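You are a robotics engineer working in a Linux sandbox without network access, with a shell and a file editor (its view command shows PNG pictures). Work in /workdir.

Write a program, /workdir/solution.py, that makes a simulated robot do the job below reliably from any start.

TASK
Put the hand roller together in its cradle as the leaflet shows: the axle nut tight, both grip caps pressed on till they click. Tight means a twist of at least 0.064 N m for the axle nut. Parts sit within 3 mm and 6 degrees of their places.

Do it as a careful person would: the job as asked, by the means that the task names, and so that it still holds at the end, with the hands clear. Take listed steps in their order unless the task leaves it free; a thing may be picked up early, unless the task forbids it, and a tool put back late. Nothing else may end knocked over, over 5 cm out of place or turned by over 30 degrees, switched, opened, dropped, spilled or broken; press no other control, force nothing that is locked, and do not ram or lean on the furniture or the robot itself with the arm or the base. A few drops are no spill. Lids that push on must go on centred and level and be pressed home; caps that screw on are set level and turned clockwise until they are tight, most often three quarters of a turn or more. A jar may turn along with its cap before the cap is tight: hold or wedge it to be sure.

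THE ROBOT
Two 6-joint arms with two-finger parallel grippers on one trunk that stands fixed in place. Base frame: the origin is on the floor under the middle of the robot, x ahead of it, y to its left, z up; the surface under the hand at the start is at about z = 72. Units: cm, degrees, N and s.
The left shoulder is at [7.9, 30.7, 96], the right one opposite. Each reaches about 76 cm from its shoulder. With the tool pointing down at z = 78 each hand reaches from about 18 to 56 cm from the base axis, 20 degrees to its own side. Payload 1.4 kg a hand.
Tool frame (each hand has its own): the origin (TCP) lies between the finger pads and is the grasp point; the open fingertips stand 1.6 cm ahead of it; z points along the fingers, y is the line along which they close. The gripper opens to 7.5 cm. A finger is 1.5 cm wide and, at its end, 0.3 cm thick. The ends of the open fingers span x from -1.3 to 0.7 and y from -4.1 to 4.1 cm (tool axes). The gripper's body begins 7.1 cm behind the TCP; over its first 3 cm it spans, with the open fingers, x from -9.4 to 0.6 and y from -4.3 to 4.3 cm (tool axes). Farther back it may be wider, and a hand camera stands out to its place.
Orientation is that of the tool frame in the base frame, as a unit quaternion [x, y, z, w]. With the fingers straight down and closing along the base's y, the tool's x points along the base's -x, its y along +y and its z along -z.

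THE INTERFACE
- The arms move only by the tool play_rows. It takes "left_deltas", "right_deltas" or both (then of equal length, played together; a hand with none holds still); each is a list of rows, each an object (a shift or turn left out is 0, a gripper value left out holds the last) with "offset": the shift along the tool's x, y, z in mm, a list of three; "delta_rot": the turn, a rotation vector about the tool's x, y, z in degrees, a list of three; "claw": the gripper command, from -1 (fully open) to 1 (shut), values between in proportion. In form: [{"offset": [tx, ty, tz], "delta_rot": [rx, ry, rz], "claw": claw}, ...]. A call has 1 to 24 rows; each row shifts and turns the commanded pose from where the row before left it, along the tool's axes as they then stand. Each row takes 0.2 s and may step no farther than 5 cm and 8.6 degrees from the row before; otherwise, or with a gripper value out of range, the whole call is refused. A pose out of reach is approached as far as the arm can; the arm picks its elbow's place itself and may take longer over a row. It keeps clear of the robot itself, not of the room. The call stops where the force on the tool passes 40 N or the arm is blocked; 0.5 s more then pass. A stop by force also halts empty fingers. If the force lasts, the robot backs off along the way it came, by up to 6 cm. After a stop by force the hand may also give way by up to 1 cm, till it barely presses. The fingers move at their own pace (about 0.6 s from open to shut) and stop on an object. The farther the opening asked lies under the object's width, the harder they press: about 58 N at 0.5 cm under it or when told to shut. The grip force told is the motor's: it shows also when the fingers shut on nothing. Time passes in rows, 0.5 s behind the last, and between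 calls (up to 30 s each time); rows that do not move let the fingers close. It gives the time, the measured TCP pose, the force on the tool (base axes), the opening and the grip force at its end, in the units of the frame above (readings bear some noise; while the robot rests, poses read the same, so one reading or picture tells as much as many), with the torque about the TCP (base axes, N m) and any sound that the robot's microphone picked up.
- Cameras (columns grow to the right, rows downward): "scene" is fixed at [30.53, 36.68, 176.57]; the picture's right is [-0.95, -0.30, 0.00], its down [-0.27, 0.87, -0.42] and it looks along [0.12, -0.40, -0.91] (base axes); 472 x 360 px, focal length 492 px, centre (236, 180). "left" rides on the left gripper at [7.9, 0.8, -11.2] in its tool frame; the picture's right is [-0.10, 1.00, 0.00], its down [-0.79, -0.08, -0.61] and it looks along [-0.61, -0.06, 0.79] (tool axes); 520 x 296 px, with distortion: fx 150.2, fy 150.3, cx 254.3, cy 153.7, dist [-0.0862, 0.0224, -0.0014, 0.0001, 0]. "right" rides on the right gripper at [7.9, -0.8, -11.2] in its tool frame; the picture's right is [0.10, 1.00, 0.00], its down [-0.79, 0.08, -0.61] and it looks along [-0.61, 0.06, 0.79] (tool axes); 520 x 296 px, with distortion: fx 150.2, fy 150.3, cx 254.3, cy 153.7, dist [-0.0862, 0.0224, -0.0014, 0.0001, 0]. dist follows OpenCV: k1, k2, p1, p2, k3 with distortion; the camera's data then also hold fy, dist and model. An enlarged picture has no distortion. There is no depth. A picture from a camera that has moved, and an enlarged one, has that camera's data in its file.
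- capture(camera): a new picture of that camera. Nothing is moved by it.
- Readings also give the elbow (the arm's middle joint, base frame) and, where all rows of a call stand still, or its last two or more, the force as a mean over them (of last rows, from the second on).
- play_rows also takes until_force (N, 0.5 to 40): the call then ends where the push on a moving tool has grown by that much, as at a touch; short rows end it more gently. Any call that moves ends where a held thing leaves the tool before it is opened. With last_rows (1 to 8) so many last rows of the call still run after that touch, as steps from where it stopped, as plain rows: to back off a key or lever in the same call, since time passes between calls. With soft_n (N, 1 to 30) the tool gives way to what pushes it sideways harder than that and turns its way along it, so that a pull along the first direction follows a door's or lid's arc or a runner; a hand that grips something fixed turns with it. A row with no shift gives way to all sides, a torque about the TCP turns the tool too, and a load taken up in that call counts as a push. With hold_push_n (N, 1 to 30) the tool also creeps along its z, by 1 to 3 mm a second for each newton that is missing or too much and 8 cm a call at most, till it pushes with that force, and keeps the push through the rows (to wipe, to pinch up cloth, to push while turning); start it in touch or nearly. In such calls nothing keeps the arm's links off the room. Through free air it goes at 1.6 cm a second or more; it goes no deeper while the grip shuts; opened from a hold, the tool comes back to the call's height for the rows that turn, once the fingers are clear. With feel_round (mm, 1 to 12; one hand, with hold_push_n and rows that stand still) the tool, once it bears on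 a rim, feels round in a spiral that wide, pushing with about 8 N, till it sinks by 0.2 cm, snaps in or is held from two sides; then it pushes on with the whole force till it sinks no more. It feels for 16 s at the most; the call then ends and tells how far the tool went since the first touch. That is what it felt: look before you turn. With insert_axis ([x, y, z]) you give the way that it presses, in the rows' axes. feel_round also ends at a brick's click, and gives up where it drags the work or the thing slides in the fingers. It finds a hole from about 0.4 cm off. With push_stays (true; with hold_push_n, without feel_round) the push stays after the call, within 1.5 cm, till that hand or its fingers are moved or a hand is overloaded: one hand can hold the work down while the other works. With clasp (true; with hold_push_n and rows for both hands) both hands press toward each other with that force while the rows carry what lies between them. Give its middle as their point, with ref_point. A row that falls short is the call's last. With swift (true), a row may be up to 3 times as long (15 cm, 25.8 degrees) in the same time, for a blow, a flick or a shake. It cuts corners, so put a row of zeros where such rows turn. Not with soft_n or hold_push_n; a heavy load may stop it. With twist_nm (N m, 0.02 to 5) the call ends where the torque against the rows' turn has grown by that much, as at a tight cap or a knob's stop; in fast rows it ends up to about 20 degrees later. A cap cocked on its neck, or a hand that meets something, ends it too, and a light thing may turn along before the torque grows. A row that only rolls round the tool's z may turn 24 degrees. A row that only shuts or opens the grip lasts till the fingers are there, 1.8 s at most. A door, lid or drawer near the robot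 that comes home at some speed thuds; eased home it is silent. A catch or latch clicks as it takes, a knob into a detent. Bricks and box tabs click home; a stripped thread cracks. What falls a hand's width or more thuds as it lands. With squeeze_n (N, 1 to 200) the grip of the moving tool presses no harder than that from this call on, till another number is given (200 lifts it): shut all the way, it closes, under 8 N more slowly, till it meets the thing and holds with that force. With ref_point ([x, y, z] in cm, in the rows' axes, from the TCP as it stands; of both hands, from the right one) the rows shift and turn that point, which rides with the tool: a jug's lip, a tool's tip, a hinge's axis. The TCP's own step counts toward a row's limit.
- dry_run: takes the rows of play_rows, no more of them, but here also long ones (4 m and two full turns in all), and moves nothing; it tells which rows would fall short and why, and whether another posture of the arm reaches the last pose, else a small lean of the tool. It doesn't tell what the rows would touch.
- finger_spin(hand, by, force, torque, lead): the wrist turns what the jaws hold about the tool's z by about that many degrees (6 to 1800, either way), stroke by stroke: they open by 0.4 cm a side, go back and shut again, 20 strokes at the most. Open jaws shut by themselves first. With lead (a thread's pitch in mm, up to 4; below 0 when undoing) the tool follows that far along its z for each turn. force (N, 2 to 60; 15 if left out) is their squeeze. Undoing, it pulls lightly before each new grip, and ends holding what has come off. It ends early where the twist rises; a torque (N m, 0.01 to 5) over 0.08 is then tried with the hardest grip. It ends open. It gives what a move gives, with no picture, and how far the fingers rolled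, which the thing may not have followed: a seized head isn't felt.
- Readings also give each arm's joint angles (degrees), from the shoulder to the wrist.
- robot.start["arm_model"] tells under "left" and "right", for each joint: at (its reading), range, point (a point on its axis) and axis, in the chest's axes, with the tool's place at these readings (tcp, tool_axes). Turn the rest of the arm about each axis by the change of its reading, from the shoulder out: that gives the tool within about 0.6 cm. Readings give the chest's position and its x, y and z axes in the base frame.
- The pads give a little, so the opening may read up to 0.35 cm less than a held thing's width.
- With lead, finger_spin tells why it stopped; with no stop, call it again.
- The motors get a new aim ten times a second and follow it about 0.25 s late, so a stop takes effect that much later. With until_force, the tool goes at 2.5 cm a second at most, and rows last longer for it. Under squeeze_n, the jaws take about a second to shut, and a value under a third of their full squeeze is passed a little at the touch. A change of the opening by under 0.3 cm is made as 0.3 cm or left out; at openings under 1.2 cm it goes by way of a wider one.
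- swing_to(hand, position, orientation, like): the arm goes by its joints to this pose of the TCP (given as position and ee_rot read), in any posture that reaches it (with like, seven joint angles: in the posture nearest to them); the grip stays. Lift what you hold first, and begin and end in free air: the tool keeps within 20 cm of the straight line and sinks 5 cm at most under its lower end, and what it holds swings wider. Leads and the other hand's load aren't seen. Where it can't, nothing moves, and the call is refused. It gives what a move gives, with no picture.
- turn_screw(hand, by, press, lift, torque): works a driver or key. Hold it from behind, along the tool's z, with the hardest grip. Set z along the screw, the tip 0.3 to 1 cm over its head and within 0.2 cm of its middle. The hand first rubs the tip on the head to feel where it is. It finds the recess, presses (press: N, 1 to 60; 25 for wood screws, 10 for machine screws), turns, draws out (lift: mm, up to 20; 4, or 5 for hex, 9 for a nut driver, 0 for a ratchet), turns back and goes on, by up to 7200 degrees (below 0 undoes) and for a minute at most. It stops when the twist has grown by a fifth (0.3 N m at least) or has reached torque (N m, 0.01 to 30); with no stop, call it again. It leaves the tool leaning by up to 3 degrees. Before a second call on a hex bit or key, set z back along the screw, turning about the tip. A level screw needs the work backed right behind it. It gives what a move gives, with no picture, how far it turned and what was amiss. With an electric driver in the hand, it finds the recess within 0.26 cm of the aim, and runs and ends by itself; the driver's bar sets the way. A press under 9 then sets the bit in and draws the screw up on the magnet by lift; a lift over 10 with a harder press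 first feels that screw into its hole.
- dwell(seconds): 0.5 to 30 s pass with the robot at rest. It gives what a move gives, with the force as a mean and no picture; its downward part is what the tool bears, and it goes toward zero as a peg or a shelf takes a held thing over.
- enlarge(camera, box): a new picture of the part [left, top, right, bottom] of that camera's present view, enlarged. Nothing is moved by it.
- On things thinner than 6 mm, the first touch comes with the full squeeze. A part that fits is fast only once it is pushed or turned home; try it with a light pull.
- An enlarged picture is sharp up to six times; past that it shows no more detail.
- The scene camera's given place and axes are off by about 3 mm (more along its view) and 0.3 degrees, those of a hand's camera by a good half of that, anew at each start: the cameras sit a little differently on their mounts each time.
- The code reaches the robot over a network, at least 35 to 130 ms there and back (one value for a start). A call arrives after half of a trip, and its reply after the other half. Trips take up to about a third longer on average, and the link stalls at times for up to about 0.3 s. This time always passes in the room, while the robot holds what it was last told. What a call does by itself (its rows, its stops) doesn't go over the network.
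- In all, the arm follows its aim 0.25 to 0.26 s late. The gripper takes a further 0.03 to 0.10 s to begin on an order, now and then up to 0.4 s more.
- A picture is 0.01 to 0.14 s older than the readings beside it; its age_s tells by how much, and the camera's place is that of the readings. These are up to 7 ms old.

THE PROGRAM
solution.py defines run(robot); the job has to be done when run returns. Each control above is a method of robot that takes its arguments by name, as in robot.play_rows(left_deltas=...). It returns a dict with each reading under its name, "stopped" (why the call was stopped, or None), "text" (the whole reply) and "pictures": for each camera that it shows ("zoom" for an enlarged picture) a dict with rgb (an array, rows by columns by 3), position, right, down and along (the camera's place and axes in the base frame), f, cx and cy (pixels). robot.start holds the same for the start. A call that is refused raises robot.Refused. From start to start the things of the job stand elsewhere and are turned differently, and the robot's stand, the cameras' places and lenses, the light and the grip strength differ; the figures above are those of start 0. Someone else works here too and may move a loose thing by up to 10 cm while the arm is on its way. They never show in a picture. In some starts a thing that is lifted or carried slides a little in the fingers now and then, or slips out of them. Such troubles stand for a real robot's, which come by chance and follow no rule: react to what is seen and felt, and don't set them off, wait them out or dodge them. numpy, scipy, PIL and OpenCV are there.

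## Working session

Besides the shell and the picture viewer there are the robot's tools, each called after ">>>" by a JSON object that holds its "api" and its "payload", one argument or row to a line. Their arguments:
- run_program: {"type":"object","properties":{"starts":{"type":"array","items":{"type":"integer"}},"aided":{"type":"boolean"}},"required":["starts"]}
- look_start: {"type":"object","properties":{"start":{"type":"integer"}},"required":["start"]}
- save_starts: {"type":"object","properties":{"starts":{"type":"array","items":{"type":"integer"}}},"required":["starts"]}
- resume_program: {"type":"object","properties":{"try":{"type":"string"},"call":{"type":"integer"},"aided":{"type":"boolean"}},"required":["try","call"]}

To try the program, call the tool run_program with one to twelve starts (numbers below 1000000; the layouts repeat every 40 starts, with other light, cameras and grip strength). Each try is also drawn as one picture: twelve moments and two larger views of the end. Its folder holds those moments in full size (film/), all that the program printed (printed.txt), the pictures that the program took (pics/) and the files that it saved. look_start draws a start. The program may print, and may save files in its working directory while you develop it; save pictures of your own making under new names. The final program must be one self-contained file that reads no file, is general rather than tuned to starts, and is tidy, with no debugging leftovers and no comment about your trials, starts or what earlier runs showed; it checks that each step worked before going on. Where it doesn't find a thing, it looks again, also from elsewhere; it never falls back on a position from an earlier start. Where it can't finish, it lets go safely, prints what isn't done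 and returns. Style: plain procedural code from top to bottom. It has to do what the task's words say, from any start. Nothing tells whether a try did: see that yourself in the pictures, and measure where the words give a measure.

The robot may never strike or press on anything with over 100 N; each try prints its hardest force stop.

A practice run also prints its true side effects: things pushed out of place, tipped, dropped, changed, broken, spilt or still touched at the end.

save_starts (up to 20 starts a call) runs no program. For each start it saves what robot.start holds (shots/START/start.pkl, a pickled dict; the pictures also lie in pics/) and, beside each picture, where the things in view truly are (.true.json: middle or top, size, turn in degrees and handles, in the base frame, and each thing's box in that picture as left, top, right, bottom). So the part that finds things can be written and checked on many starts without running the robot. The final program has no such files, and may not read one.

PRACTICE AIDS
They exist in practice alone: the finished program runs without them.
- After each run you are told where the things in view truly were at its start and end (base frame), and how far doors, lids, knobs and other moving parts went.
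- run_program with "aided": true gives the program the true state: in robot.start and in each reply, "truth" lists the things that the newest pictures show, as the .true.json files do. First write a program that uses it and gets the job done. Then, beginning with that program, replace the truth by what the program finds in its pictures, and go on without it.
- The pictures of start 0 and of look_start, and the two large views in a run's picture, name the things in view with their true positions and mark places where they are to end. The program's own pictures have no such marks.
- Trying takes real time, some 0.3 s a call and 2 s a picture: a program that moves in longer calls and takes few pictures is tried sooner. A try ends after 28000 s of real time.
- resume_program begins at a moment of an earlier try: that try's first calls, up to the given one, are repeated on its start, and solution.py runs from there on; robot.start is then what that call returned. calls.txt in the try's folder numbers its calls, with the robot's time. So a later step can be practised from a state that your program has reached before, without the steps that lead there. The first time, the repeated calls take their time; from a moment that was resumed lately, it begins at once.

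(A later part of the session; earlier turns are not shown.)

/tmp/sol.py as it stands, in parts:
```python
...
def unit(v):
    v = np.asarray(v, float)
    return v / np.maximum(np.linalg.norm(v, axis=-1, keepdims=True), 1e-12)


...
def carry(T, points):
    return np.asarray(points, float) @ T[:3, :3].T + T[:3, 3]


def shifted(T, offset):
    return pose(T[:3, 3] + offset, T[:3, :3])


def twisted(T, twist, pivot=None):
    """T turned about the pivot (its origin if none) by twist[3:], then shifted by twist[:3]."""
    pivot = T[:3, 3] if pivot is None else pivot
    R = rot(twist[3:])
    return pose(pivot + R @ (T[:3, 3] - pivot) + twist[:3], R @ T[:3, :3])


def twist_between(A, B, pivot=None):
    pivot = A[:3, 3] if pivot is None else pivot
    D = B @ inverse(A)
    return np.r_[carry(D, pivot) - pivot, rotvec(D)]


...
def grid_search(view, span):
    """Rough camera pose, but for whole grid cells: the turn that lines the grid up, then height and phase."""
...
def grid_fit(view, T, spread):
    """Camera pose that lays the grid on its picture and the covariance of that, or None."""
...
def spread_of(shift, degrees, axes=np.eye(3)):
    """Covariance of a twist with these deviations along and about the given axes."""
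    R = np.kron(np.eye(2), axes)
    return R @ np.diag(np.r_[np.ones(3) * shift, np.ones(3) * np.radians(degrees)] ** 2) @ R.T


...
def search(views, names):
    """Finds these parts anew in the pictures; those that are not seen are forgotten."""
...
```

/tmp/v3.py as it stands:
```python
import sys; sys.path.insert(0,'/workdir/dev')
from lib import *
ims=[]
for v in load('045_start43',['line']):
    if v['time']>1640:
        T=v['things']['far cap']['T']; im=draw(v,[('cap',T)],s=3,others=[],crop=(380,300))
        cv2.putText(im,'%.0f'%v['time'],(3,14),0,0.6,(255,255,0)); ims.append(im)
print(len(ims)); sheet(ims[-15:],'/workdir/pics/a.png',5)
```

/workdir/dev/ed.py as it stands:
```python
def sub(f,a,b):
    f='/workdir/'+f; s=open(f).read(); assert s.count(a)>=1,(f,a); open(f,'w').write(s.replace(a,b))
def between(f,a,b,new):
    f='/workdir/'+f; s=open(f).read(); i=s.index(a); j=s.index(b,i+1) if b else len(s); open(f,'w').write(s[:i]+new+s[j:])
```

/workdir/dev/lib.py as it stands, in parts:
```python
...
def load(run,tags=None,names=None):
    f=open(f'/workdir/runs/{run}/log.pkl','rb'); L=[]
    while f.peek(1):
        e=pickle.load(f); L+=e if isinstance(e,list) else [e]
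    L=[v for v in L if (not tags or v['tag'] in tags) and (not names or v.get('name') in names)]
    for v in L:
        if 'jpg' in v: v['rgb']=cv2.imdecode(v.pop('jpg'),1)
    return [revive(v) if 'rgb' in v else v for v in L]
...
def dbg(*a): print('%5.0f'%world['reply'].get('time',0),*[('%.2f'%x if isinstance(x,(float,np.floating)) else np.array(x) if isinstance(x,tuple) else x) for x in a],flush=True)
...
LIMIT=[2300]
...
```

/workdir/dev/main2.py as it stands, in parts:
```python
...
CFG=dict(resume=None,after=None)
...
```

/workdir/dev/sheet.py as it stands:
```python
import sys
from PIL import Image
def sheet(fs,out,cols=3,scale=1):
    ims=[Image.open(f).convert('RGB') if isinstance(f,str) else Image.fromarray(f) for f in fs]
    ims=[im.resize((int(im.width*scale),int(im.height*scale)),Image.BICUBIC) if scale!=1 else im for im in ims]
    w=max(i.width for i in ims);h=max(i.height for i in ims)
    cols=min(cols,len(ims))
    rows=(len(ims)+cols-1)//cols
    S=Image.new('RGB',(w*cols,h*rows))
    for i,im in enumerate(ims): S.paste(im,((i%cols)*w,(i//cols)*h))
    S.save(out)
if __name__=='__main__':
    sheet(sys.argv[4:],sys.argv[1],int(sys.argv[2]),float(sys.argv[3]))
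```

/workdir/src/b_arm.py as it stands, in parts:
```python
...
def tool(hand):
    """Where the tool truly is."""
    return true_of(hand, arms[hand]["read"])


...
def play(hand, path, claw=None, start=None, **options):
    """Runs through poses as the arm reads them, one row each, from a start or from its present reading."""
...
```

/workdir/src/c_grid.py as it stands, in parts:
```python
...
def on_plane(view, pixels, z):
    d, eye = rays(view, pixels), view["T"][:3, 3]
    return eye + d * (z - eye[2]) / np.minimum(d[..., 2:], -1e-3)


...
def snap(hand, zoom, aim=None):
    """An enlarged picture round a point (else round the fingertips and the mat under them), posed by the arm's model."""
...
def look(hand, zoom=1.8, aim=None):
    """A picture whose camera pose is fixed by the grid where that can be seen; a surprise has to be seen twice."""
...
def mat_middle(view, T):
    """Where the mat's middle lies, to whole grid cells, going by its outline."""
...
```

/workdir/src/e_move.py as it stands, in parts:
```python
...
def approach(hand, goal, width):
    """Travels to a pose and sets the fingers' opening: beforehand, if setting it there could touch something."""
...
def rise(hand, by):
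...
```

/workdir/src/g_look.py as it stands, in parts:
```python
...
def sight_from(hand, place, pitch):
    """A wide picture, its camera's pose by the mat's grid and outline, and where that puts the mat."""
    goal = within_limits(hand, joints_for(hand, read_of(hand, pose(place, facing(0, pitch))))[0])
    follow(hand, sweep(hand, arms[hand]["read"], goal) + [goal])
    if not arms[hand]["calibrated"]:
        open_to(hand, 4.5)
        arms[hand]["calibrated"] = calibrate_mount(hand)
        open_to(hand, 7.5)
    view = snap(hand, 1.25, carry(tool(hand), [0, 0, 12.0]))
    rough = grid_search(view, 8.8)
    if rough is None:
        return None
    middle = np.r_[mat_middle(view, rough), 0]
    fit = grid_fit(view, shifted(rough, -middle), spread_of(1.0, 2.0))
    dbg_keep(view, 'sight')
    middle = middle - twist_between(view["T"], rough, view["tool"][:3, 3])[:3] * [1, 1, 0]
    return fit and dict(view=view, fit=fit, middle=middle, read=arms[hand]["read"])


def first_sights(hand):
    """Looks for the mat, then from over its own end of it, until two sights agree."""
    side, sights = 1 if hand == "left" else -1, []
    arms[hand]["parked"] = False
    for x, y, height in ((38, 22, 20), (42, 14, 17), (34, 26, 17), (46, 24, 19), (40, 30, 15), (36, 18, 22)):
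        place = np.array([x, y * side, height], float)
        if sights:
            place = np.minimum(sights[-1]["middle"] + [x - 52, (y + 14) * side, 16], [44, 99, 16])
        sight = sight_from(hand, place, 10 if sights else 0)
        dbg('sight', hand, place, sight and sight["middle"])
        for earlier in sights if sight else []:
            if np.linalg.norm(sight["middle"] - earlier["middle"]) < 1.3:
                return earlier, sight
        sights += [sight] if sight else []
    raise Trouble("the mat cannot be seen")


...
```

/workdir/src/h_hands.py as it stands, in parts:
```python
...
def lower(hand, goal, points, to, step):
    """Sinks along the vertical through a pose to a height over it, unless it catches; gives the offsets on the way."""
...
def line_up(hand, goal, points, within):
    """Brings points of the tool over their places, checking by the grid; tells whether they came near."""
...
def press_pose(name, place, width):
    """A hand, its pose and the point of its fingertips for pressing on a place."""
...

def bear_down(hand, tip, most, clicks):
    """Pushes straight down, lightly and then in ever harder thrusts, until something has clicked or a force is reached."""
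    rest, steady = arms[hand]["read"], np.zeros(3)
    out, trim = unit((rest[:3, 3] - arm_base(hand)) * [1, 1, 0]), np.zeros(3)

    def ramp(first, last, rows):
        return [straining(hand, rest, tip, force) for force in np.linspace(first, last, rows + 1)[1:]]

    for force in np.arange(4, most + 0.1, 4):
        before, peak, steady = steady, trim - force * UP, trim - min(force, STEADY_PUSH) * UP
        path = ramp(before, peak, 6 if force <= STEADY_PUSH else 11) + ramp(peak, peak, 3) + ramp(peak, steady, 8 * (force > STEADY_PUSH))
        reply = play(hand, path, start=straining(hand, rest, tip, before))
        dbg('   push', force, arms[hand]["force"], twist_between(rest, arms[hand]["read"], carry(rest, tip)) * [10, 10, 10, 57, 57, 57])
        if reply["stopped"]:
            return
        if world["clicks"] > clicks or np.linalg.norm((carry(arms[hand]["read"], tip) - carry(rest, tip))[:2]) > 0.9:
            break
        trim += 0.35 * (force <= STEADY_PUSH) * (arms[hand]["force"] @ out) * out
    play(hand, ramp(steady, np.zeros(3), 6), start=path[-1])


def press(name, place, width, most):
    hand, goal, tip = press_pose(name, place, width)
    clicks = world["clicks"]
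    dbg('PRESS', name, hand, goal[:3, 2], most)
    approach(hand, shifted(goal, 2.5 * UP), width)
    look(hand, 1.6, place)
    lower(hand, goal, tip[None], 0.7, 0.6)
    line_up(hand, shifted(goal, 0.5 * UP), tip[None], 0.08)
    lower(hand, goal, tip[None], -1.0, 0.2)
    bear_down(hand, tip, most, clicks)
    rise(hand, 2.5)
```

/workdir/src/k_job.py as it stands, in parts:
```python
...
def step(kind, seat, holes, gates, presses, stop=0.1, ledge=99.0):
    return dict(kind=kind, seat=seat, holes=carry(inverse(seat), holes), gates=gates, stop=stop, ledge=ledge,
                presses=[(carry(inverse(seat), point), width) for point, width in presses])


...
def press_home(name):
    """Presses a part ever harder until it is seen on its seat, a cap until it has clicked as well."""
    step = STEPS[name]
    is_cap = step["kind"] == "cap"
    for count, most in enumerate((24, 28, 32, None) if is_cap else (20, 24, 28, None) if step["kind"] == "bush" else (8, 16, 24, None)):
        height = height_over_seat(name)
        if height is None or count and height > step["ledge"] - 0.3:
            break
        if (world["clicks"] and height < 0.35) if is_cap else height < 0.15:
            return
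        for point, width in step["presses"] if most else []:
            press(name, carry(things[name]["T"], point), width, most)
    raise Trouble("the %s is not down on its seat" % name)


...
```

View /workdir/pics/a.png

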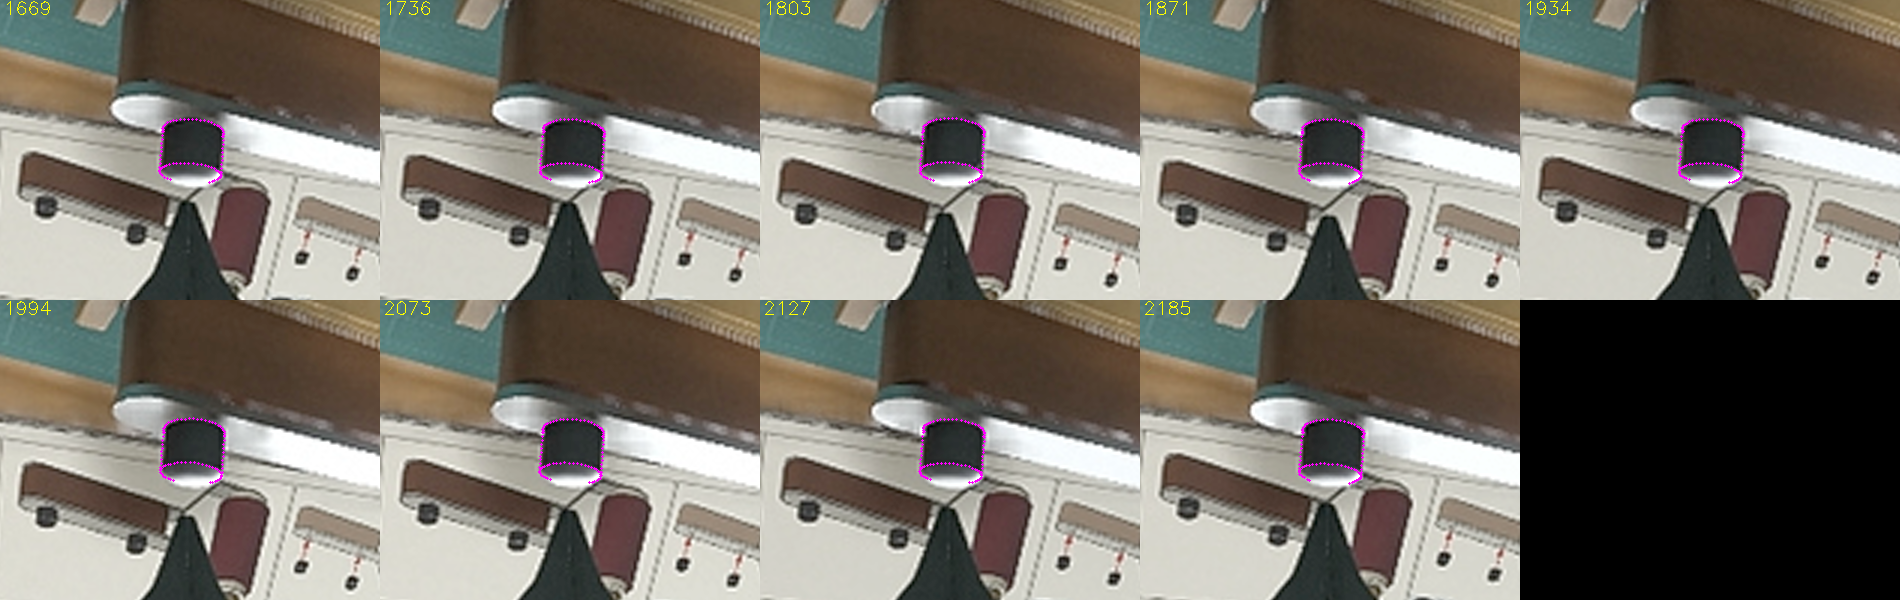

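```bash
cd /workdir; cat > /tmp/p2.py <<'E'
import re,glob,sys,numpy as np
def vec(s): return np.array(s.split(),float)
for f in sorted(sum([glob.glob('/workdir/runs/%s_start*/printed.txt'%r) for r in sys.argv[1:]],[])):
    cur=None
    for l in open(f):
        m=re.search(r'PRESS (\w+ cap) (\w+) \[(.*?)\]',l)
        if m: z=vec(m[3]); out=z[:2]/max(np.linalg.norm(z[:2]),1e-6); cur=dict(n=m[1][:3]+' '+m[2][0],p=np.degrees(np.arccos(-z[2])),lows=[],push=[],ev='')
        if not cur: continue
        m=re.search(r'low (\S+) lag (\S+) \[(.*?)\] \[(.*?)\]',l)
        if m and not cur['push']: cur['lows'].append((float(m[1]),vec(m[3])@out,vec(m[4])[2]))
        m=re.search(r'push (\S+) \[(.*?)\] \[(.*?)\]',l)
        if m: d=vec(m[3]); cur['push'].append('%d:(%.0f,%.0f)'%(float(m[1]),d[:2]@out,d[2]))
        if 'snap' in l: cur['push'].append('SNAP')
        if 'blocked' in l: cur['push'].append('BLOCK')
        if 'seated' in l or 'Trying' in l:
            L=cur['lows'][-1]; print(f.split('/')[3][1:].replace('start',''),cur['n'],'%.0f'%cur['p'],'h %.2f out %.1f fz %.1f'%L,' '.join(cur['push'])); cur=None
E
python3 /tmp/p2.py 039 045
```

```text
39_2 nea r 0 h -0.29 out 0.0 fz 4.8 4:(0,-1) 8:(0,-2) SNAP 12:(0,-2)
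39_2 far r 0 h -0.27 out 0.0 fz 5.1 4:(0,-1) 8:(0,-2) SNAP 12:(0,-2)
39_3 nea l 38 h -0.20 out 1.7 fz 0.1 4:(-0,-2) 8:(-1,-4) 12:(-2,-4) SNAP 16:(-2,-6)
39_3 far r 45 h -0.04 out 3.2 fz 0.6 4:(3,-3) 8:(5,-7) 12:(9,-10)
39_3 far r 45 h -0.09 out 4.0 fz 0.1 4:(2,-3) 8:(5,-6) BLOCK 12:(19,-4)
39_3 far r 45 h 0.00 out 5.8 fz 1.0 4:(2,-4) 8:(4,-7) 12:(7,-8) 16:(7,-8) 20:(7,-8) 24:(8,-10) SNAP 28:(9,-13)
39_4 nea l 0 h -0.33 out 0.0 fz 4.9 4:(0,-1) 8:(0,-2) SNAP 12:(0,-3)
39_4 far l 23 h -0.25 out 0.6 fz 3.4 4:(-1,-1) 8:(-3,-3) 12:(-3,-3) SNAP 16:(-3,-4)
39_5 nea r 0 h -0.29 out 0.0 fz 3.1 4:(0,-2) 8:(0,-3) SNAP 12:(0,-4)
39_5 far r 0 h -0.27 out 0.0 fz 5.9 4:(0,-1) 8:(0,-2) SNAP 12:(0,-3)
39_6 nea r 45 h -0.05 out 2.8 fz 0.7 4:(5,-5) 8:(6,-7) 12:(9,-10) 16:(8,-10) 20:(8,-10) 24:(9,-10)
39_6 nea r 38 h -0.20 out 1.4 fz 3.2 4:(1,-1) 8:(-1,-2) SNAP 12:(-1,-4)
39_6 far r 38 h 0.03 out 2.0 fz 3.1 4:(-0,-1) 8:(6,-7) 12:(10,-10)
39_6 far r 38 h -0.05 out 2.2 fz 2.8 4:(-0,-1) SNAP 8:(-2,-4)
39_8 nea r 38 h -0.14 out 2.6 fz 2.9 4:(-0,-2) 8:(-1,-4) SNAP 12:(-2,-5)
39_8 far r 30 h -0.14 out 1.6 fz 1.6 4:(-0,-2) 8:(-1,-3) SNAP 12:(-1,-4)
39_9 nea l 45 h -0.08 out 3.3 fz 1.9 4:(-2,-3) 8:(-3,-6) 12:(-3,-6) SNAP 16:(-3,-6)
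39_9 far r 38 h -0.35 out -1.4 fz 3.5 4:(-1,-0) 8:(-4,-1) SNAP 12:(-6,-2)
45_12 nea l 30 h -0.16 out 1.4 fz 4.2 4:(-1,-2) 8:(-2,-3) SNAP 12:(-2,-4)
45_12 far r 30 h -0.16 out 1.4 fz 2.8 4:(-1,-2) 8:(-1,-3) 12:(-3,-4) SNAP 16:(-2,-4)
45_15 nea r 0 h -0.26 out 0.0 fz 3.3 4:(0,-1) 8:(0,-2) SNAP 12:(0,-3)
45_15 far r 0 h -0.18 out 0.0 fz 4.7 4:(0,-1) 8:(0,-2) SNAP 12:(0,-3)
45_16 nea l 30 h -0.18 out 1.5 fz 5.7 4:(-0,-2) 8:(-2,-3) SNAP 12:(-4,-5)
45_16 far l 38 h -0.11 out 2.1 fz 3.2 4:(-0,-2) 8:(-1,-3) 12:(-0,-4) 16:(7,-11) 20:(9,-11)
45_16 far l 38 h -0.12 out 1.7 fz 3.2 4:(-1,-2) 8:(-1,-4) SNAP 12:(-2,-4)
45_18 nea l 23 h 0.26 out 2.9 fz 0.6 4:(-3,-7) 8:(-3,-8) SNAP 12:(-4,-9)
45_18 far l 30 h -0.18 out 1.7 fz 4.3 4:(-1,-2) 8:(-1,-3) 12:(-1,-3) SNAP 16:(-1,-4)
45_19 nea l 30 h -0.14 out 0.7 fz 2.7 4:(-1,-2) 8:(-1,-3) 12:(-1,-4) SNAP 16:(-1,-4)
45_19 far r 30 h -0.15 out 0.6 fz 3.2 4:(-0,-1) 8:(-1,-2) 12:(-1,-3) SNAP 16:(-1,-4)
45_43 nea l 38 h 0.33 out 2.1 fz 1.5 4:(-1,-6) 8:(-2,-8) SNAP 12:(-2,-9)
45_43 far r 45 h 0.00 out 4.0 fz 1.0 4:(3,-4) 8:(4,-8) BLOCK 12:(18,-2)
45_43 far r 45 h -0.07 out 2.7 fz 1.5 4:(5,-3) 8:(6,-5) 12:(9,-8) 16:(11,-9)
45_43 far r 45 h -0.03 out 2.1 fz 1.2 4:(5,-2) BLOCK 8:(17,0)
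45_43 far r 45 h -0.02 out 2.6 fz 2.6 4:(4,-3) 8:(7,-7) 12:(10,-9)
45_43 far r 45 h -0.02 out 1.2 fz 1.0 4:(6,-2) 8:(8,-6) 12:(12,-10)
45_43 far r 45 h -0.03 out 4.4 fz 2.4 4:(3,-3) 8:(5,-6) 12:(8,-9) BLOCK 16:(20,-4)
45_43 far r 45 h -0.07 out 3.5 fz 1.5 4:(2,-2) BLOCK 8:(14,1)
45_43 far r 45 h -0.04 out 2.6 fz 1.8 4:(6,-4) BLOCK 8:(17,-0)
45_43 far r 45 h -0.17 out 1.5 fz 4.5 4:(-1,-1) 8:(-2,-2) SNAP 12:(-3,-2)
45_9 nea l 45 h -0.09 out 1.8 fz 1.3 4:(-1,-2) 8:(-1,-4) 12:(-1,-4) SNAP 16:(-1,-5)
45_9 far r 38 h -0.07 out -0.0 fz 1.1 4:(-15,-21)
45_9 far r 45 h -0.09 out 4.3 fz 3.2 4:(2,-2) 8:(1,-4) 12:(3,-6) BLOCK 16:(16,-5)
45_9 far r 45 h -0.07 out 4.3 fz 1.0 4:(3,-4) 8:(5,-6) 12:(7,-7) 16:(8,-10) 20:(9,-10) SNAP 24:(11,-13)
```

```bash
cd /workdir; awk '/PRESS far cap/{c++} c==1' runs/045_start9/printed.txt | cut -c1-120; grep -E "seated far|frame " runs/045_start9/printed.txt | tail -8 | cut -c1-130; sed -i "s/045_start43/045_start9/; s/>1640/>2150/" /tmp/v3.py; python3 /tmp/v3.py; sed -n '/^FINGER/,/^def hand_points/p' src/d_shapes.py | head -30
```

```text
 2169 PRESS far cap right [ 0.57  0.21 -0.79] 24
 2176 surprise right 0 [-5.98 -8.76 -4.63 -0.07 -0.21  0.02]
 2179    low 1.14 lag 0.00 [-3.04 -7.39] [8.7 3.1 0. ] 0.00
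 2180    low 1.74 lag 1.04 [ 5.06 -2.89] [10.5  4.  -1.4] 0.00
 2192 surprise right 0 [-9.22 -1.82  0.17 -0.1  -0.17 -0.  ]
 2207 surprise right 0 [-7.26 -2.96 -0.76 -0.08 -0.3   0.04]
 2221 surprise right 0 [-6.88 -3.26  0.68 -0.02 -0.37  0.05]
 2222 lined up [0.72 0.1 ]
 2224    low -0.59 lag 0.00 [-8.73 -3.64] [ 8.3  2.9 -0.5] 0.00
 2224    low -0.10 lag 0.69 [-1.54 -1.24] [0.1 1.  0.3] 0.00
 2225    low -0.07 lag 0.92 [ 0.24 -0.73] [0.2 0.2 1.1] 0.00
 2228    push 4.00 [6.8 1.9 3.1] [-14.22  -5.03 -21.12  -1.1    3.54  -0.15]
 2242 surprise right 0 [-3.13 -1.83 -1.06 -0.13 -0.21 -0.13]
 2243 frame 0.80 [5.35 6.05 0.08] tilt 0.7 yaw -89.1
 2243 seated far cap [0.53 0.89 0.89 0.39 0.37 0.26 0.26 0.26 0.12 0.  ] [-0.04  0.02  0.27]
 2169 frame 0.77 [5.36 6.04 0.05] tilt 0.6 yaw -88.8
 2169 seated far cap [0.86 0.86 0.86 0.39 0.34 0.25 0.28 0.22 0.28 0.  ] [-0.05 -0.02  0.2 ]
 2243 frame 0.80 [5.35 6.05 0.08] tilt 0.7 yaw -89.1
 2243 seated far cap [0.53 0.89 0.89 0.39 0.37 0.26 0.26 0.26 0.12 0.  ] [-0.04  0.02  0.27]
 2292 frame 0.79 [5.4  6.04 0.11] tilt 0.8 yaw -89.6
 2292 seated far cap [0.87 0.87 0.87 0.44 0.4  0.3  0.3  0.25 0.22 0.  ] [-0.13  0.01  0.29]
 2347 frame 0.80 [5.46 6.02 0.09] tilt 0.9 yaw -89.8
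 2347 seated far cap [0.9  0.9  0.36 0.42 0.36 0.38 0.37 0.19 0.19 0.  ] [-0.12  0.03  0.18]
6
FINGER = [np.r_[brick((-0.65, 0.55), (0, 0.17), [1.6]), brick([0.55], (0, 0.72), [-1.2]), brick([-3.85], (0, 0.5), [-1.2])],
          np.r_[brick([0.55], (0, 0.72), [-1.2]), brick([-3.85], (0, 0.5), [-1.2]), brick([-9.4], (0, 1.2), [-4.4]),
                brick((-9.4, 0.55), (0, 2.35), (-5.3, -7.1))]]
PALM = [brick((-9.4, 0.6), (-5, 5), (-10, -6.3)), brick((-7.6, -1.2), (-3.2, 3.2), (-21, -10)),
        brick((-1.2, 7), (-1.4, 1.4), (-13.5, -11.3)), brick((6, 10.5), (-2.8, 2.8), (-14.5, -9.6))]
FINGER_PLANES, PALM_PLANES = [planes_of(s) for s in FINGER], [planes_of(s) for s in PALM]
PALM_POINTS = np.concatenate(PALM + [skin_of(s, 3.5) for s in PALM])
SHAPES["hand"] = make_shape([np.r_[s + [0, 0.4, 0], s * [1, -1, 1] - [0, 0.4, 0]] for s in FINGER]
                            + [brick((-12, 13), (-7.5, 7.5), (-35, -6.3))], [FINGER[0]])


def hand_points(width):
```

View /workdir/pics/a.png

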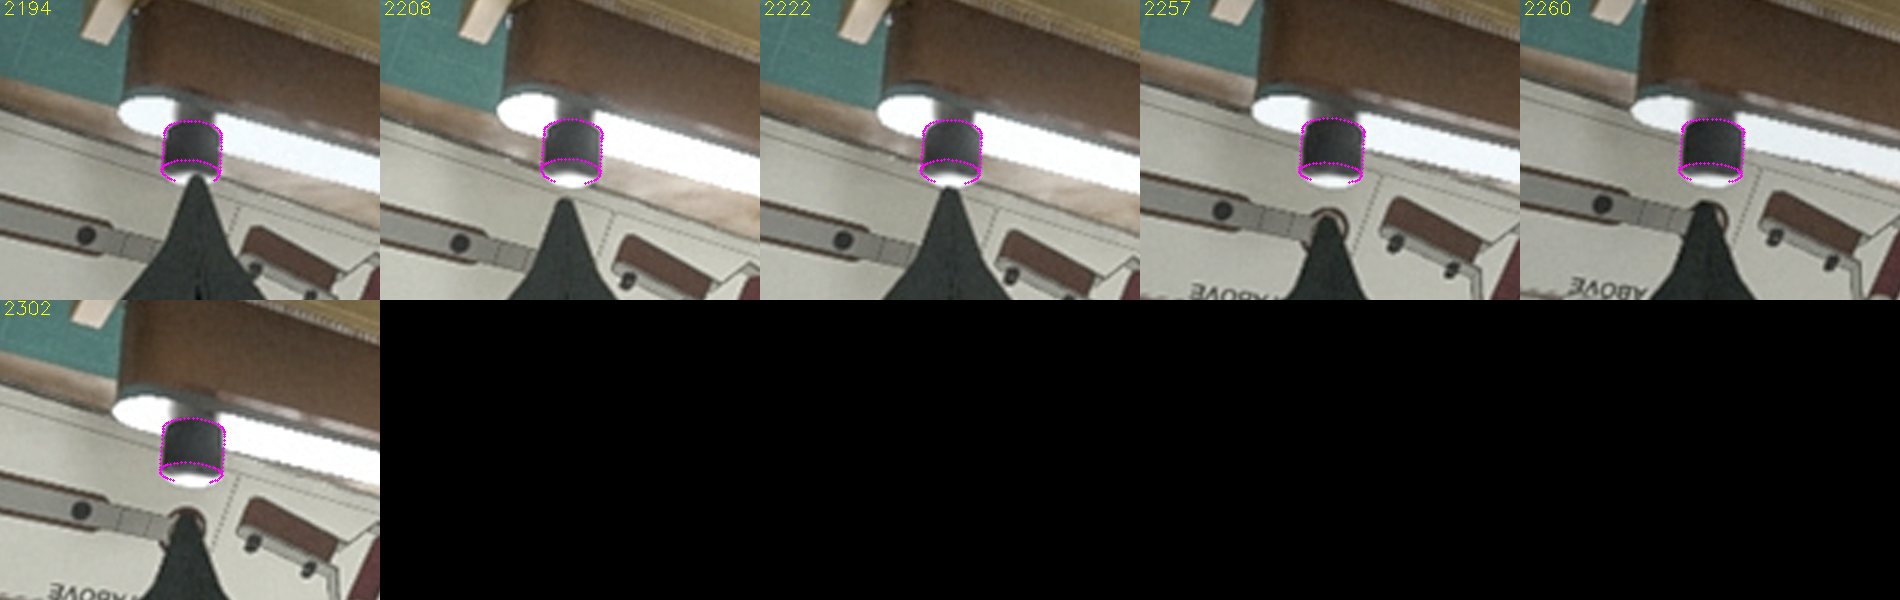

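```bash
cd /workdir; grep -hE "surprise|CHECKPOINT|PRESS|UNFIX" runs/045_start9/printed.txt | cut -c1-90; for s in 12 43 18; do echo $s; grep -h surprise runs/045_start$s/printed.txt | cut -c1-80; done; grep -E "^ *(21[6-9].|22[0-2].)\.[0-9] s" runs/045_start9/calls.txt | head -3; head -c 600 runs/045_start9/calls.txt; ls runs/045_start9
```

```text
   63 surprise right 0 [-6.19  0.24 -4.76 -0.38  0.13  0.14]
  112 surprise left 0 [ 2.3   1.59 -0.92  0.62 -0.21 -0.16]
  117 CHECKPOINT lower bush 60
  190 CHECKPOINT core 131
  291 CHECKPOINT sleeve 247
  387 surprise right 0 [ 0.12 -2.95 -1.01 -0.16  0.04 -0.15]
  405 surprise left 0 [ 0.88  0.43 -0.85  0.59 -0.08 -0.14]
  601 CHECKPOINT upper bush 539
  635 CHECKPOINT upper bush 564
  650 PRESS upper bush left [ 0.57 -0.21 -0.79] 20
  702 CHECKPOINT grip 634
  717 surprise right 0 [-1.21  2.49  1.65  0.19 -0.21  0.16]
  723 surprise right 0 [ 0.06  2.81  1.73  0.53 -0.16  0.16]
  733 surprise right 0 [-0.21  1.05  3.13  0.05 -0.3   0.18]
  756 surprise right 0 [-5.81 -1.35 -1.44 -0.16  0.15  0.16]
  794 surprise right 0 [-8.05 -7.32 -3.03 -0.29 -0.24  0.12]
  795 CHECKPOINT arm 714
  800 UNFIXED
  802 surprise right 1 [ 7.27  0.32  2.83 -0.22 -0.47 -0.08]
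  817 surprise right 0 [ 0.3  -3.77  0.63 -0.19 -0.3  -0.22]
  841 surprise right 0 [-1.41  1.91  4.07 -0.09 -0.37 -0.19]
  898 surprise right 0 [ 0.88 -1.1   4.87 -0.52 -0.35  0.44]
 1133 CHECKPOINT arm 1080
 1200 surprise right 0 [ 1.33 -1.66  2.48 -0.67 -0.09  0.39]
 1254 CHECKPOINT nut 1172
 1266 surprise right 0 [-0.46  3.59 -0.01  0.1   0.08  0.08]
 1349 surprise left 0 [-0.5   1.14 -3.07  0.83 -0.23 -0.15]
 1930 CHECKPOINT near cap 1572
 1982 surprise right 0 [-3.41 -3.01  0.04 -0.32 -0.32  0.04]
 2023 surprise right 0 [ 5.32  1.39  4.82 -0.38  1.74 -0.01]
 2037 PRESS near cap left [ 0.61 -0.35 -0.71] 24
 2099 CHECKPOINT far cap 1722
 2162 surprise right 0 [-5.78 -5.02 -2.56 -0.37 -0.25  0.05]
 2169 PRESS far cap right [ 0.57  0.21 -0.79] 24
 2176 surprise right 0 [-5.98 -8.76 -4.63 -0.07 -0.21  0.02]
 2192 surprise right 0 [-9.22 -1.82  0.17 -0.1  -0.17 -0.  ]
 2207 surprise right 0 [-7.26 -2.96 -0.76 -0.08 -0.3   0.04]
 2221 surprise right 0 [-6.88 -3.26  0.68 -0.02 -0.37  0.05]
 2242 surprise right 0 [-3.13 -1.83 -1.06 -0.13 -0.21 -0.13]
 2243 PRESS far cap right [ 0.66  0.24 -0.71] 28
 2249 surprise right 0 [ 2.18  0.96  2.25  0.06 -0.31  0.17]
 2292 PRESS far cap right [ 0.66  0.24 -0.71] 32
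12
  173 surprise left 0 [ 0.7   1.1  -1.28  0.58 -0.27 -0.14]
  262 surprise left 0 [ 0.27  1.04 -0.84  0.61 -0.09  0.11]
  476 surprise left 0 [-0.13  2.29 -2.74  0.45 -0.    0.08]
  483 surprise left 0 [ 0.43  2.27 -4.    0.73 -0.33 -0.1 ]
  579 surprise left 0 [ 0.83  0.98 -1.64  0.62 -0.24 -0.25]
 1176 surprise left 0 [ 0.54  1.82 -2.82  0.42 -0.17 -0.16]
 1343 surprise left 0 [-0.48  2.25 -3.4   0.58 -0.24 -0.01]
 1351 surprise left 0 [-0.26  1.93 -2.93  0.52 -0.27 -0.07]
43
   30 surprise left 0 [ 0.3  -2.29  1.42 -0.43 -0.14 -0.46]
  114 surprise left 0 [ 1.77  0.76 -0.9   0.52 -0.27 -0.21]
  667 surprise left 0 [ 2.32  1.54  0.13  0.82 -0.33  0.18]
  843 surprise left 0 [-0.37 -0.33 -1.79  0.52 -0.45 -0.29]
 1527 surprise left 0 [ 0.55  0.47 -3.03  0.5  -0.09 -0.18]
 1534 surprise left 0 [-0.96  0.27 -3.17  0.65  0.1   0.01]
18
  115 surprise left 0 [ 0.76  2.55 -1.73  0.51 -0.09 -0.09]
  524 surprise left 0 [ 1.44  1.73 -3.78  0.65 -0.43 -0.2 ]
  649 surprise left 0 [ 1.68 -1.43  0.73 -0.54 -0.22  0.17]
  716 surprise left 0 [-0.1   0.9  -2.56  0.76 -0.35 -0.14]
  723 surprise left 0 [ 1.56  2.42 -4.18  0.62 -0.18  0.02]
  735 surprise left 0 [ 0.59  2.11 -2.93  0.65 -0.29 -0.18]
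  816 surprise left 0 [-3.65  0.28 -0.85 -0.04 -0.09 -0.12]
 1268 surprise left 0 [ 1.11  1.27 -2.75  0.5  -0.18 -0.09]
1 2.8 s play_rows
2 4.2 s play_rows
3 4.3 s enlarge
4 5.8 s play_rows
5 5.9 s enlarge
6 8.3 s play_rows
7 8.4 s enlarge
8 11.4 s play_rows
9 12.8 s play_rows
10 12.9 s enlarge
11 14.3 s play_rows
12 14.4 s enlarge
13 17.1 s play_rows
14 17.2 s enlarge
15 21.5 s play_rows
16 25.0 s play_rows
17 25.1 s enlarge
18 28.8 s play_rows
19 28.9 s enlarge
20 32.4 s play_rows
21 32.5 s enlarge
22 36.4 s play_rows
23 36.5 s enlarge
24 41.8 s play_rows
25 41.9 s enlarge
26 47.2 s play_rows
27 47.4 s enlarge
28 52.9 s play_rows
29 55.9 s play_rows
30 61.5 s play_rows
31 63.0 s play_rows
32 63.1 s enlarge
33calls.txt
film
film.png
log.pkl
pics
printed.txt
solution.py
state_1080.pkl
state_1172.pkl
state_131.pkl
state_1572.pkl
state_1722.pkl
state_247.pkl
state_539.pkl
state_564.pkl
state_60.pkl
state_634.pkl
state_714.pkl
```

```bash
cd /workdir; awk '/CHECKPOINT arm/{c++} /CHECKPOINT nut/{c=0} c>=1' runs/045_start9/printed.txt | grep -vE " low |surprise" | cut -c1-175 | head -80
```

```text
  795 CHECKPOINT arm 714
  800 UNFIXED
  810 closely arm 0.93 [-1.74  5.87 -0.38] tilt 4.4 yaw -110.0 -> [-1.74  5.87 -0.38] tilt 4.4 yaw -110.0
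  810 PLAN arm False right -10.92 [ 0.22  0.61 -0.76] [ 0.53  0.75 -0.39] [  7.07 -16.64   1.35]
  819 hover arm 0.92 [ 0.1  -0.04  0.12  0.01 -0.   -0.01]
  826 at grasp [ 0.23  0.05 -0.1  -0.01 -0.03 -0.02] [ 3.3  1.6 -1.1]
  828 shut 1.71 55.70 [ 0.3  0.2 -0.5]
  828 in fingers 0.95 [-0.13 -0.33  0.12 -0.01 -0.01  0.01] [-0.64  0.03  5.22]
  831 hold 1 0.97 [0.96 0.01 1.19] [ 0.03 -1.96 -0.01] 1.71
  866 closely arm 0.89 [  7.32 -16.95   0.93] tilt 86.8 yaw -165.6 -> [  7.32 -16.95   0.9 ] tilt 86.3 yaw -165.6
  866 PLAN arm True right -1.78 [ 0.27  0.   -0.96] [ 0.97  0.26 -0.01] [5.53 5.93 6.74]
  872 hover arm 0.70 [-0.32  0.46  0.02  0.07  0.03  0.04]
  884 at grasp [-0.   -0.11 -0.11  0.02 -0.01 -0.  ] [-0.9  0.2 -0.3]
  886 shut 0.24 55.90 [-0.5 -0.6  0.9]
  886 in fingers 0.78 [ 1.16 -0.55 -0.17 -0.01  0.03 -0.05] [-10.98   0.1    4.24]
  889 hold 1 0.86 [ 0.2   0.07 -0.19] [ 0.01  0.54 -0.13] 0.24
  912 watch [array([-0.82,  0.22,  0.54]), array([-0.43,  0.73,  0.54])]
  912 hold 1 0.85 [ 0.23 -0.11  0.2 ] [-0.31 -0.47 -0.28] 0.24
  917 lined up [0.05 0.04]
  922 hold 7 0.32 [0.8  0.   0.41] [ 0.02 -0.21  0.03] 0.24
  933 watch [array([-0.85,  0.01,  0.52]), array([-0.61,  0.6 ,  0.52])]
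  933 hold 7 0.54 [ 0.28 -1.82 -0.02] [ 0.08  0.81 -0.74] 0.24
  933 caught at [0.01 0.  ] [0. 0.] [0.06 0.08 1.28] [ 0.12  0.08  1.43  0.06  0.08  1.45 -0.03  0.08  1.47]
  934 hold 7 0.61 [-0.41  0.02 -0.86] [-0.02 -0.08  0.06] 0.24
  940 lined up [0.05 0.08]
  946 hold 7 0.62 [ 1.84 -0.03  1.69] [-0.04 -0.1  -0.05] 0.24
  946 caught at [-0.03 -0.06] [-0.04 -0.06] [ 0.18 -0.07  1.35] [ 0.36 -0.28  1.4   0.36 -0.26  1.35  0.33 -0.26  1.31]
  948 hold 1 0.78 [ 0.19  0.02 -2.15] [-0.04 -0.14  0.02] 0.24
  955 lined up [0.04 0.06]
  960 hold 1 0.88 [1.87 0.   1.25] [-0.02 -0.08  0.07] 0.24
  960 caught at [-0.04  0.25] [0.05 0.1 ] [-0.04  0.2   1.4 ] [0.02 0.13 1.47 0.21 0.16 1.4  0.32 0.16 1.33]
  961 hold 1 0.80 [-1.26  0.04 -1.03] [-0.02 -0.2   0.06] 0.24
  971 lined up [0.04 0.02]
  976 hold 1 0.87 [1.8  0.01 1.76] [ 0.   -0.02  0.11] 0.24
  976 caught at [0.14 0.06] [0.1  0.04] [-0.    0.07  1.37] [ 0.36 -0.03  1.42  0.31 -0.01  1.37  0.25 -0.01  1.32]
  977 hold 1 0.87 [-0.23  0.03 -0.46] [ 0.01 -0.08  0.12] 0.24
  983 lined up [0.06 0.13]
  985 hold 1 0.79 [ 0.3  -0.03  1.37] [-0.03 -0.34 -0.08] 0.24
  985 caught at [0.03 0.03] [0.01 0.05] [0.15 0.01 2.09] [0.23 0.05 2.12 0.3  0.06 2.09 0.34 0.07 2.07]
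  986 hold 1 0.82 [-1.02  0.01 -1.58] [-0.01  0.04 -0.02] 0.24
 1001 lined up [0.06 0.01]
 1009 hold 1 0.87 [ 1.65 -0.02  0.83] [-0.01  0.22 -0.03] 0.24
 1009 caught at [-0.16 -0.05] [-0.12 -0.14] [-0.    0.06  1.34] [ 0.   -0.24  1.39  0.01 -0.22  1.34 -0.01 -0.22  1.3 ]
 1011 hold 1 0.88 [-1.03 -0.   -0.41] [-0.01 -0.18  0.  ] 0.24
 1014 lined up [0.05 0.01]
 1021 hold 1 0.85 [ 0.37  0.02 -0.35] [0.01 0.21 0.07] 0.24
 1021 caught at [ 0.09 -0.35] [-0.05 -0.21] [0.11 0.04 1.42] [-0.07 -0.24  1.48  0.05 -0.21  1.41  0.12 -0.21  1.35]
 1022 hold 1 0.87 [-0.21  0.02 -0.33] [-0.   -0.16  0.07] 0.24
 1025 lined up [0.02 0.06]
 1031 hold 1 0.85 [ 0.66 -0.01 -0.12] [-0.01  0.16 -0.01] 0.24
 1031 caught at [-0.09 -0.14] [-0.07 -0.19] [0.04 0.16 1.41] [ 0.03 -0.11  1.45 -0.02 -0.09  1.41 -0.11 -0.09  1.37]
 1033 hold 1 0.86 [-0.01 -0.02  0.61] [-0.02 -0.07 -0.07] 0.24
 1044 lined up [0.04 0.02]
 1047 hold 1 0.87 [ 0.14 -0.04  0.87] [-0.03 -0.09 -0.1 ] 0.24
 1047 caught at [0.06 0.18] [0.07 0.14] [0.07 0.07 1.37] [0.21 0.23 1.37 0.23 0.22 1.38 0.24 0.22 1.39]
 1048 hold 1 0.85 [-1.07  0.02 -1.26] [ 0.01 -0.1   0.03] 0.24
 1060 lined up [0.07 0.1 ]
 1065 hold 1 0.86 [-0.14 -0.01  0.44] [-0.01 -0.2  -0.04] 0.24
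 1065 caught at [-0.06  0.12] [-0.09  0.06] [-0.01  0.08  1.22] [-0.11  0.16  1.24 -0.05  0.17  1.22 -0.03  0.17  1.21]
 1066 hold 1 0.87 [-0.04  0.01 -0.6 ] [-0.   -0.03  0.  ] 0.24
 1069 lined up [0.06 0.13]
 1076 hold 1 0.87 [ 0.56 -0.02  0.96] [-0.01  0.52 -0.03] 0.24
 1076 caught at [ 0.13 -0.12] [ 0.07 -0.14] [ 0.05 -0.01  1.31] [ 0.2  -0.19  1.36  0.24 -0.17  1.31  0.25 -0.17  1.26]
 1078 hold 1 0.84 [-0.44  0.02 -1.06] [ 0.01 -0.06  0.07] 0.24
 1083 lined up [0.02 0.08]
 1090 hold 1 0.87 [ 0.77 -0.01  1.17] [-0.01  0.    0.02] 0.24
 1090 caught at [-0.06 -0.23] [-0.12 -0.24] [0.04 0.08 1.32] [ 0.12 -0.22  1.38  0.07 -0.2   1.32 -0.01 -0.2   1.26]
 1091 hold 1 0.86 [-1.04  0.03 -1.14] [ 0.01 -0.28  0.06] 0.24
 1100 lined up [0.04 0.08]
 1105 hold 1 0.87 [ 0.8  -0.01  1.01] [0.01 0.26 0.04] 0.24
 1105 caught at [0.17 0.23] [0.18 0.16] [-0.03  0.04  1.31] [0.27 0.13 1.37 0.29 0.15 1.31 0.27 0.15 1.26]
 1106 hold 1 0.86 [-1.14  0.02 -0.79] [ 0.01 -0.31  0.05] 0.24
 1124 lined up [0.04 0.01]
 1132 hold 1 0.82 [ 2.22 -0.04  0.97] [-0.02  0.29 -0.08] 0.24
 1132 caught at [-0.26 -0.1 ] [-0.24 -0.23] [0.03 0.12 1.31] [-0.07 -0.31  1.35 -0.04 -0.29  1.31 -0.04 -0.29  1.28]
 1133 hold 1 0.87 [-2.01  0.03 -1.79] [-0.01 -0.34 -0.  ] 0.24
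Trying again: the arm does not go on
 1133 CHECKPOINT arm 1080
 1176 closely arm 0.88 [  7.24 -16.15   0.92] tilt 86.8 yaw -165.5 -> [  7.24 -16.15   0.9 ] tilt 86.3 yaw -165.5
 1176 PLAN arm True right -2.05 [ 0.39  0.04 -0.92] [ 0.92  0.38 -0.  ] [5.53 5.93 6.74]
```

```bash
cd /workdir; cat > /tmp/t3.py <<'E'
import sys; sys.path.insert(0,'/workdir/dev')
from lib import *
rng=np.random.default_rng(0)
for run in sys.argv[1:]:
  out=[]
  for v in load(run,['survey'])[:12]:
    if not v['fixed']: out.append('unf'); continue
    e=np.r_[rng.uniform(-.8,.8,3),np.radians(rng.uniform(-1,1,3)*[4,6,10])]; p=v['tool'][:3,3]
    w=dict(v,T=twisted(v['T'],e,p),tool=twisted(v['tool'],e,p))
    r=grid_search(w,8.8)
    if r is None: out.append('nor'); continue
    d=twist_between(r,v['T'],p); r=shifted(r,np.r_[2*np.round(d[:2]/2),0])
    f=grid_fit(w,r,spread_of(1.0,2.0))
    if f is None: out.append('None'); continue
    d=twist_between(f[0],v['T'],p); out.append('%.2f/%.1f'%(np.abs(d[:3]).max(),np.degrees(np.abs(d[3:]).max())))
  print(run,' '.join(out))
E
time python3 /tmp/t3.py 045_start43 045_start9 045_start16 045_start19 039_start8 039_start6 045_start15; grep -h " sight " runs/039_start*/printed.txt runs/045_start*/printed.txt | grep -c None; grep -h " sight " runs/039_start*/printed.txt runs/045_start*/printed.txt | wc -l
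```

```text
045_start43 0.01/0.0 0.03/0.1 0.00/0.0 0.01/0.0 0.01/0.0 0.02/0.1 0.00/0.0 0.00/0.0 0.00/0.0 0.02/0.1 0.01/0.0 0.00/0.0
045_start9 0.01/0.0 0.01/0.0 0.02/0.1 0.00/0.0 0.00/0.0 0.02/0.1 0.01/0.1 0.00/0.0 0.01/0.0 0.00/0.0 0.03/0.1 0.01/0.0
045_start16 0.00/0.0 0.03/0.1 0.00/0.0 0.00/0.0 0.00/0.0 0.01/0.0 0.02/0.1 0.00/0.0 0.00/0.0 0.00/0.0 0.01/0.0 0.01/0.0
045_start19 0.01/0.0 0.02/0.1 0.03/0.1 0.00/0.0 0.00/0.0 0.02/0.1 0.00/0.0 0.00/0.0 0.01/0.0 0.00/0.0 0.01/0.0 0.01/0.0
039_start8 0.01/0.0 0.00/0.0 0.01/0.1 0.00/0.0 0.00/0.0 0.01/0.1 0.01/0.0 0.00/0.0 0.00/0.0 0.03/0.1 0.02/0.0 0.01/0.0
039_start6 0.01/0.0 0.03/0.1 0.02/0.1 0.00/0.0 0.00/0.0 0.02/0.1 0.01/0.0 0.00/0.0 0.00/0.0 0.01/0.0 0.02/0.1 0.01/0.0
045_start15 0.01/0.0 0.02/0.1 0.00/0.0 0.00/0.0 0.00/0.0 0.01/0.0 0.02/0.1 0.00/0.0 0.00/0.0 0.01/0.0 0.03/0.1 0.01/0.0
5
67
real	1m20.634s
user	1m27.456s
sys	0m0.161s
```

```bash
cd /workdir; cat > /tmp/e4.py <<'E'
import sys; sys.path.insert(0,'/workdir/dev')
from ed import *
f='src/g_look.py'
sub(f,'''"""A wide picture, its camera's pose by the mat's grid and outline, and where that puts the mat."""''','''"""The camera's pose by the mat's grid in a close picture and its outline in a wide one, and where that puts the mat."""''')
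sub(f,'''    view = snap(hand, 1.25, carry(tool(hand), [0, 0, 12.0]))
    rough = grid_search(view, 8.8)
    if rough is None:
        return None
    middle = np.r_[mat_middle(view, rough), 0]
''','''    wide = snap(hand, 1.25, carry(tool(hand), [0, 0, 12.0]))
    on_mat = np.argwhere(wide["inner"])[:, ::-1]
    if len(on_mat) < 1500:
        return None
    view = snap(hand, 2.2, on_plane(wide, np.median(on_mat, 0)[None], 0)[0])
    rough = grid_search(view, 8.8)
    if rough is None:
        return None
    middle = np.r_[mat_middle(wide, rough), 0]
''')
sub(f,'''(40, 30, 15), (36, 18, 22)):''','''(40, 30, 15), (36, 18, 22)) * 2:''')
sub(f,'''[x - 52, (y + 14) * side, 16], [44, 99, 16])''','''[x - 50, (22 + y / 3) * side, height - 2], [44, 99, 18])''')
f='src/h_hands.py'
between(f,'def bear_down(','    rest, steady =','''def bear_down(hand, tip, most, clicks):
    """Pushes straight down, lightly and then in ever harder thrusts, until something has clicked or a force is reached.

    Gives the direction in which the fingers slid off, if they did."""
''')
sub(f,'''        if reply["stopped"]:
            return
        if world["clicks"] > clicks or np.linalg.norm((carry(arms[hand]["read"], tip) - carry(rest, tip))[:2]) > 0.9:
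            break
''','''        slid = (carry(arms[hand]["read"], tip) - carry(rest, tip)) * [1, 1, 0]
        if reply["stopped"] or world["clicks"] > clicks or np.linalg.norm(slid) > 0.9:
            break
''')
sub(f,'''    play(hand, ramp(steady, np.zeros(3), 6), start=path[-1])
''','''    if not reply["stopped"]:
        play(hand, ramp(steady, np.zeros(3), 6), start=path[-1])
    return unit(slid) * (np.linalg.norm(slid) > 0.7)
''')
s=open(f).read(); i=s.index('def press(name')
open(f,'w').write(s[:i]+'''def press(name, place, width, most):
    """Presses on a place with the fingertips; gives the direction in which they slid off, if they did."""
    hand, goal, tip = press_pose(name, place, width)
    clicks, slid = world["clicks"], np.zeros(3)
    dbg('PRESS', name, hand, goal[:3, 2], most)
    approach(hand, shifted(goal, 2.5 * UP), width)
    look(hand, 1.6, place)
    lower(hand, goal, tip[None], 0.7, 0.6)
    if line_up(hand, shifted(goal, 0.5 * UP), tip[None], 0.08):
        lower(hand, goal, tip[None], 0.08, 0.2)
        slid = bear_down(hand, tip, most, clicks)
    rise(hand, 2.5)
    return slid
''')
f='src/k_job.py'
sub(f,'''    is_cap = step["kind"] == "cap"
''','''    is_cap, aside = step["kind"] == "cap", np.zeros(3)
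''')
sub(f,'''            press(name, carry(things[name]["T"], point), width, most)
''','''            aside -= 0.2 * press(name, carry(things[name]["T"], point) + aside, width, most)
''')
sub(f,'(24, 28, 32, None) if is_cap else (20, 24, 28, None) if step["kind"] == "bush" else (8, 16, 24, None)','(28, 32, 36, None) if is_cap else (24, 28, 32, None) if step["kind"] == "bush" else (12, 20, 28, None)')
E
python3 /tmp/e4.py; sed -n '/^def on_plane/,/^def /p' src/c_grid.py
cat > solution.py <<'E'
import sys; sys.path.insert(0,'/workdir/dev')
from main2 import *
LIMIT[0]=900
CFG['skip']=['lower bush','core','sleeve','upper bush','grip','arm','nut']
E
```

```text
def on_plane(view, pixels, z):
    d, eye = rays(view, pixels), view["T"][:3, 3]
    return eye + d * (z - eye[2]) / np.minimum(d[..., 2:], -1e-3)


def in_picture(view, points, margin=4):
```

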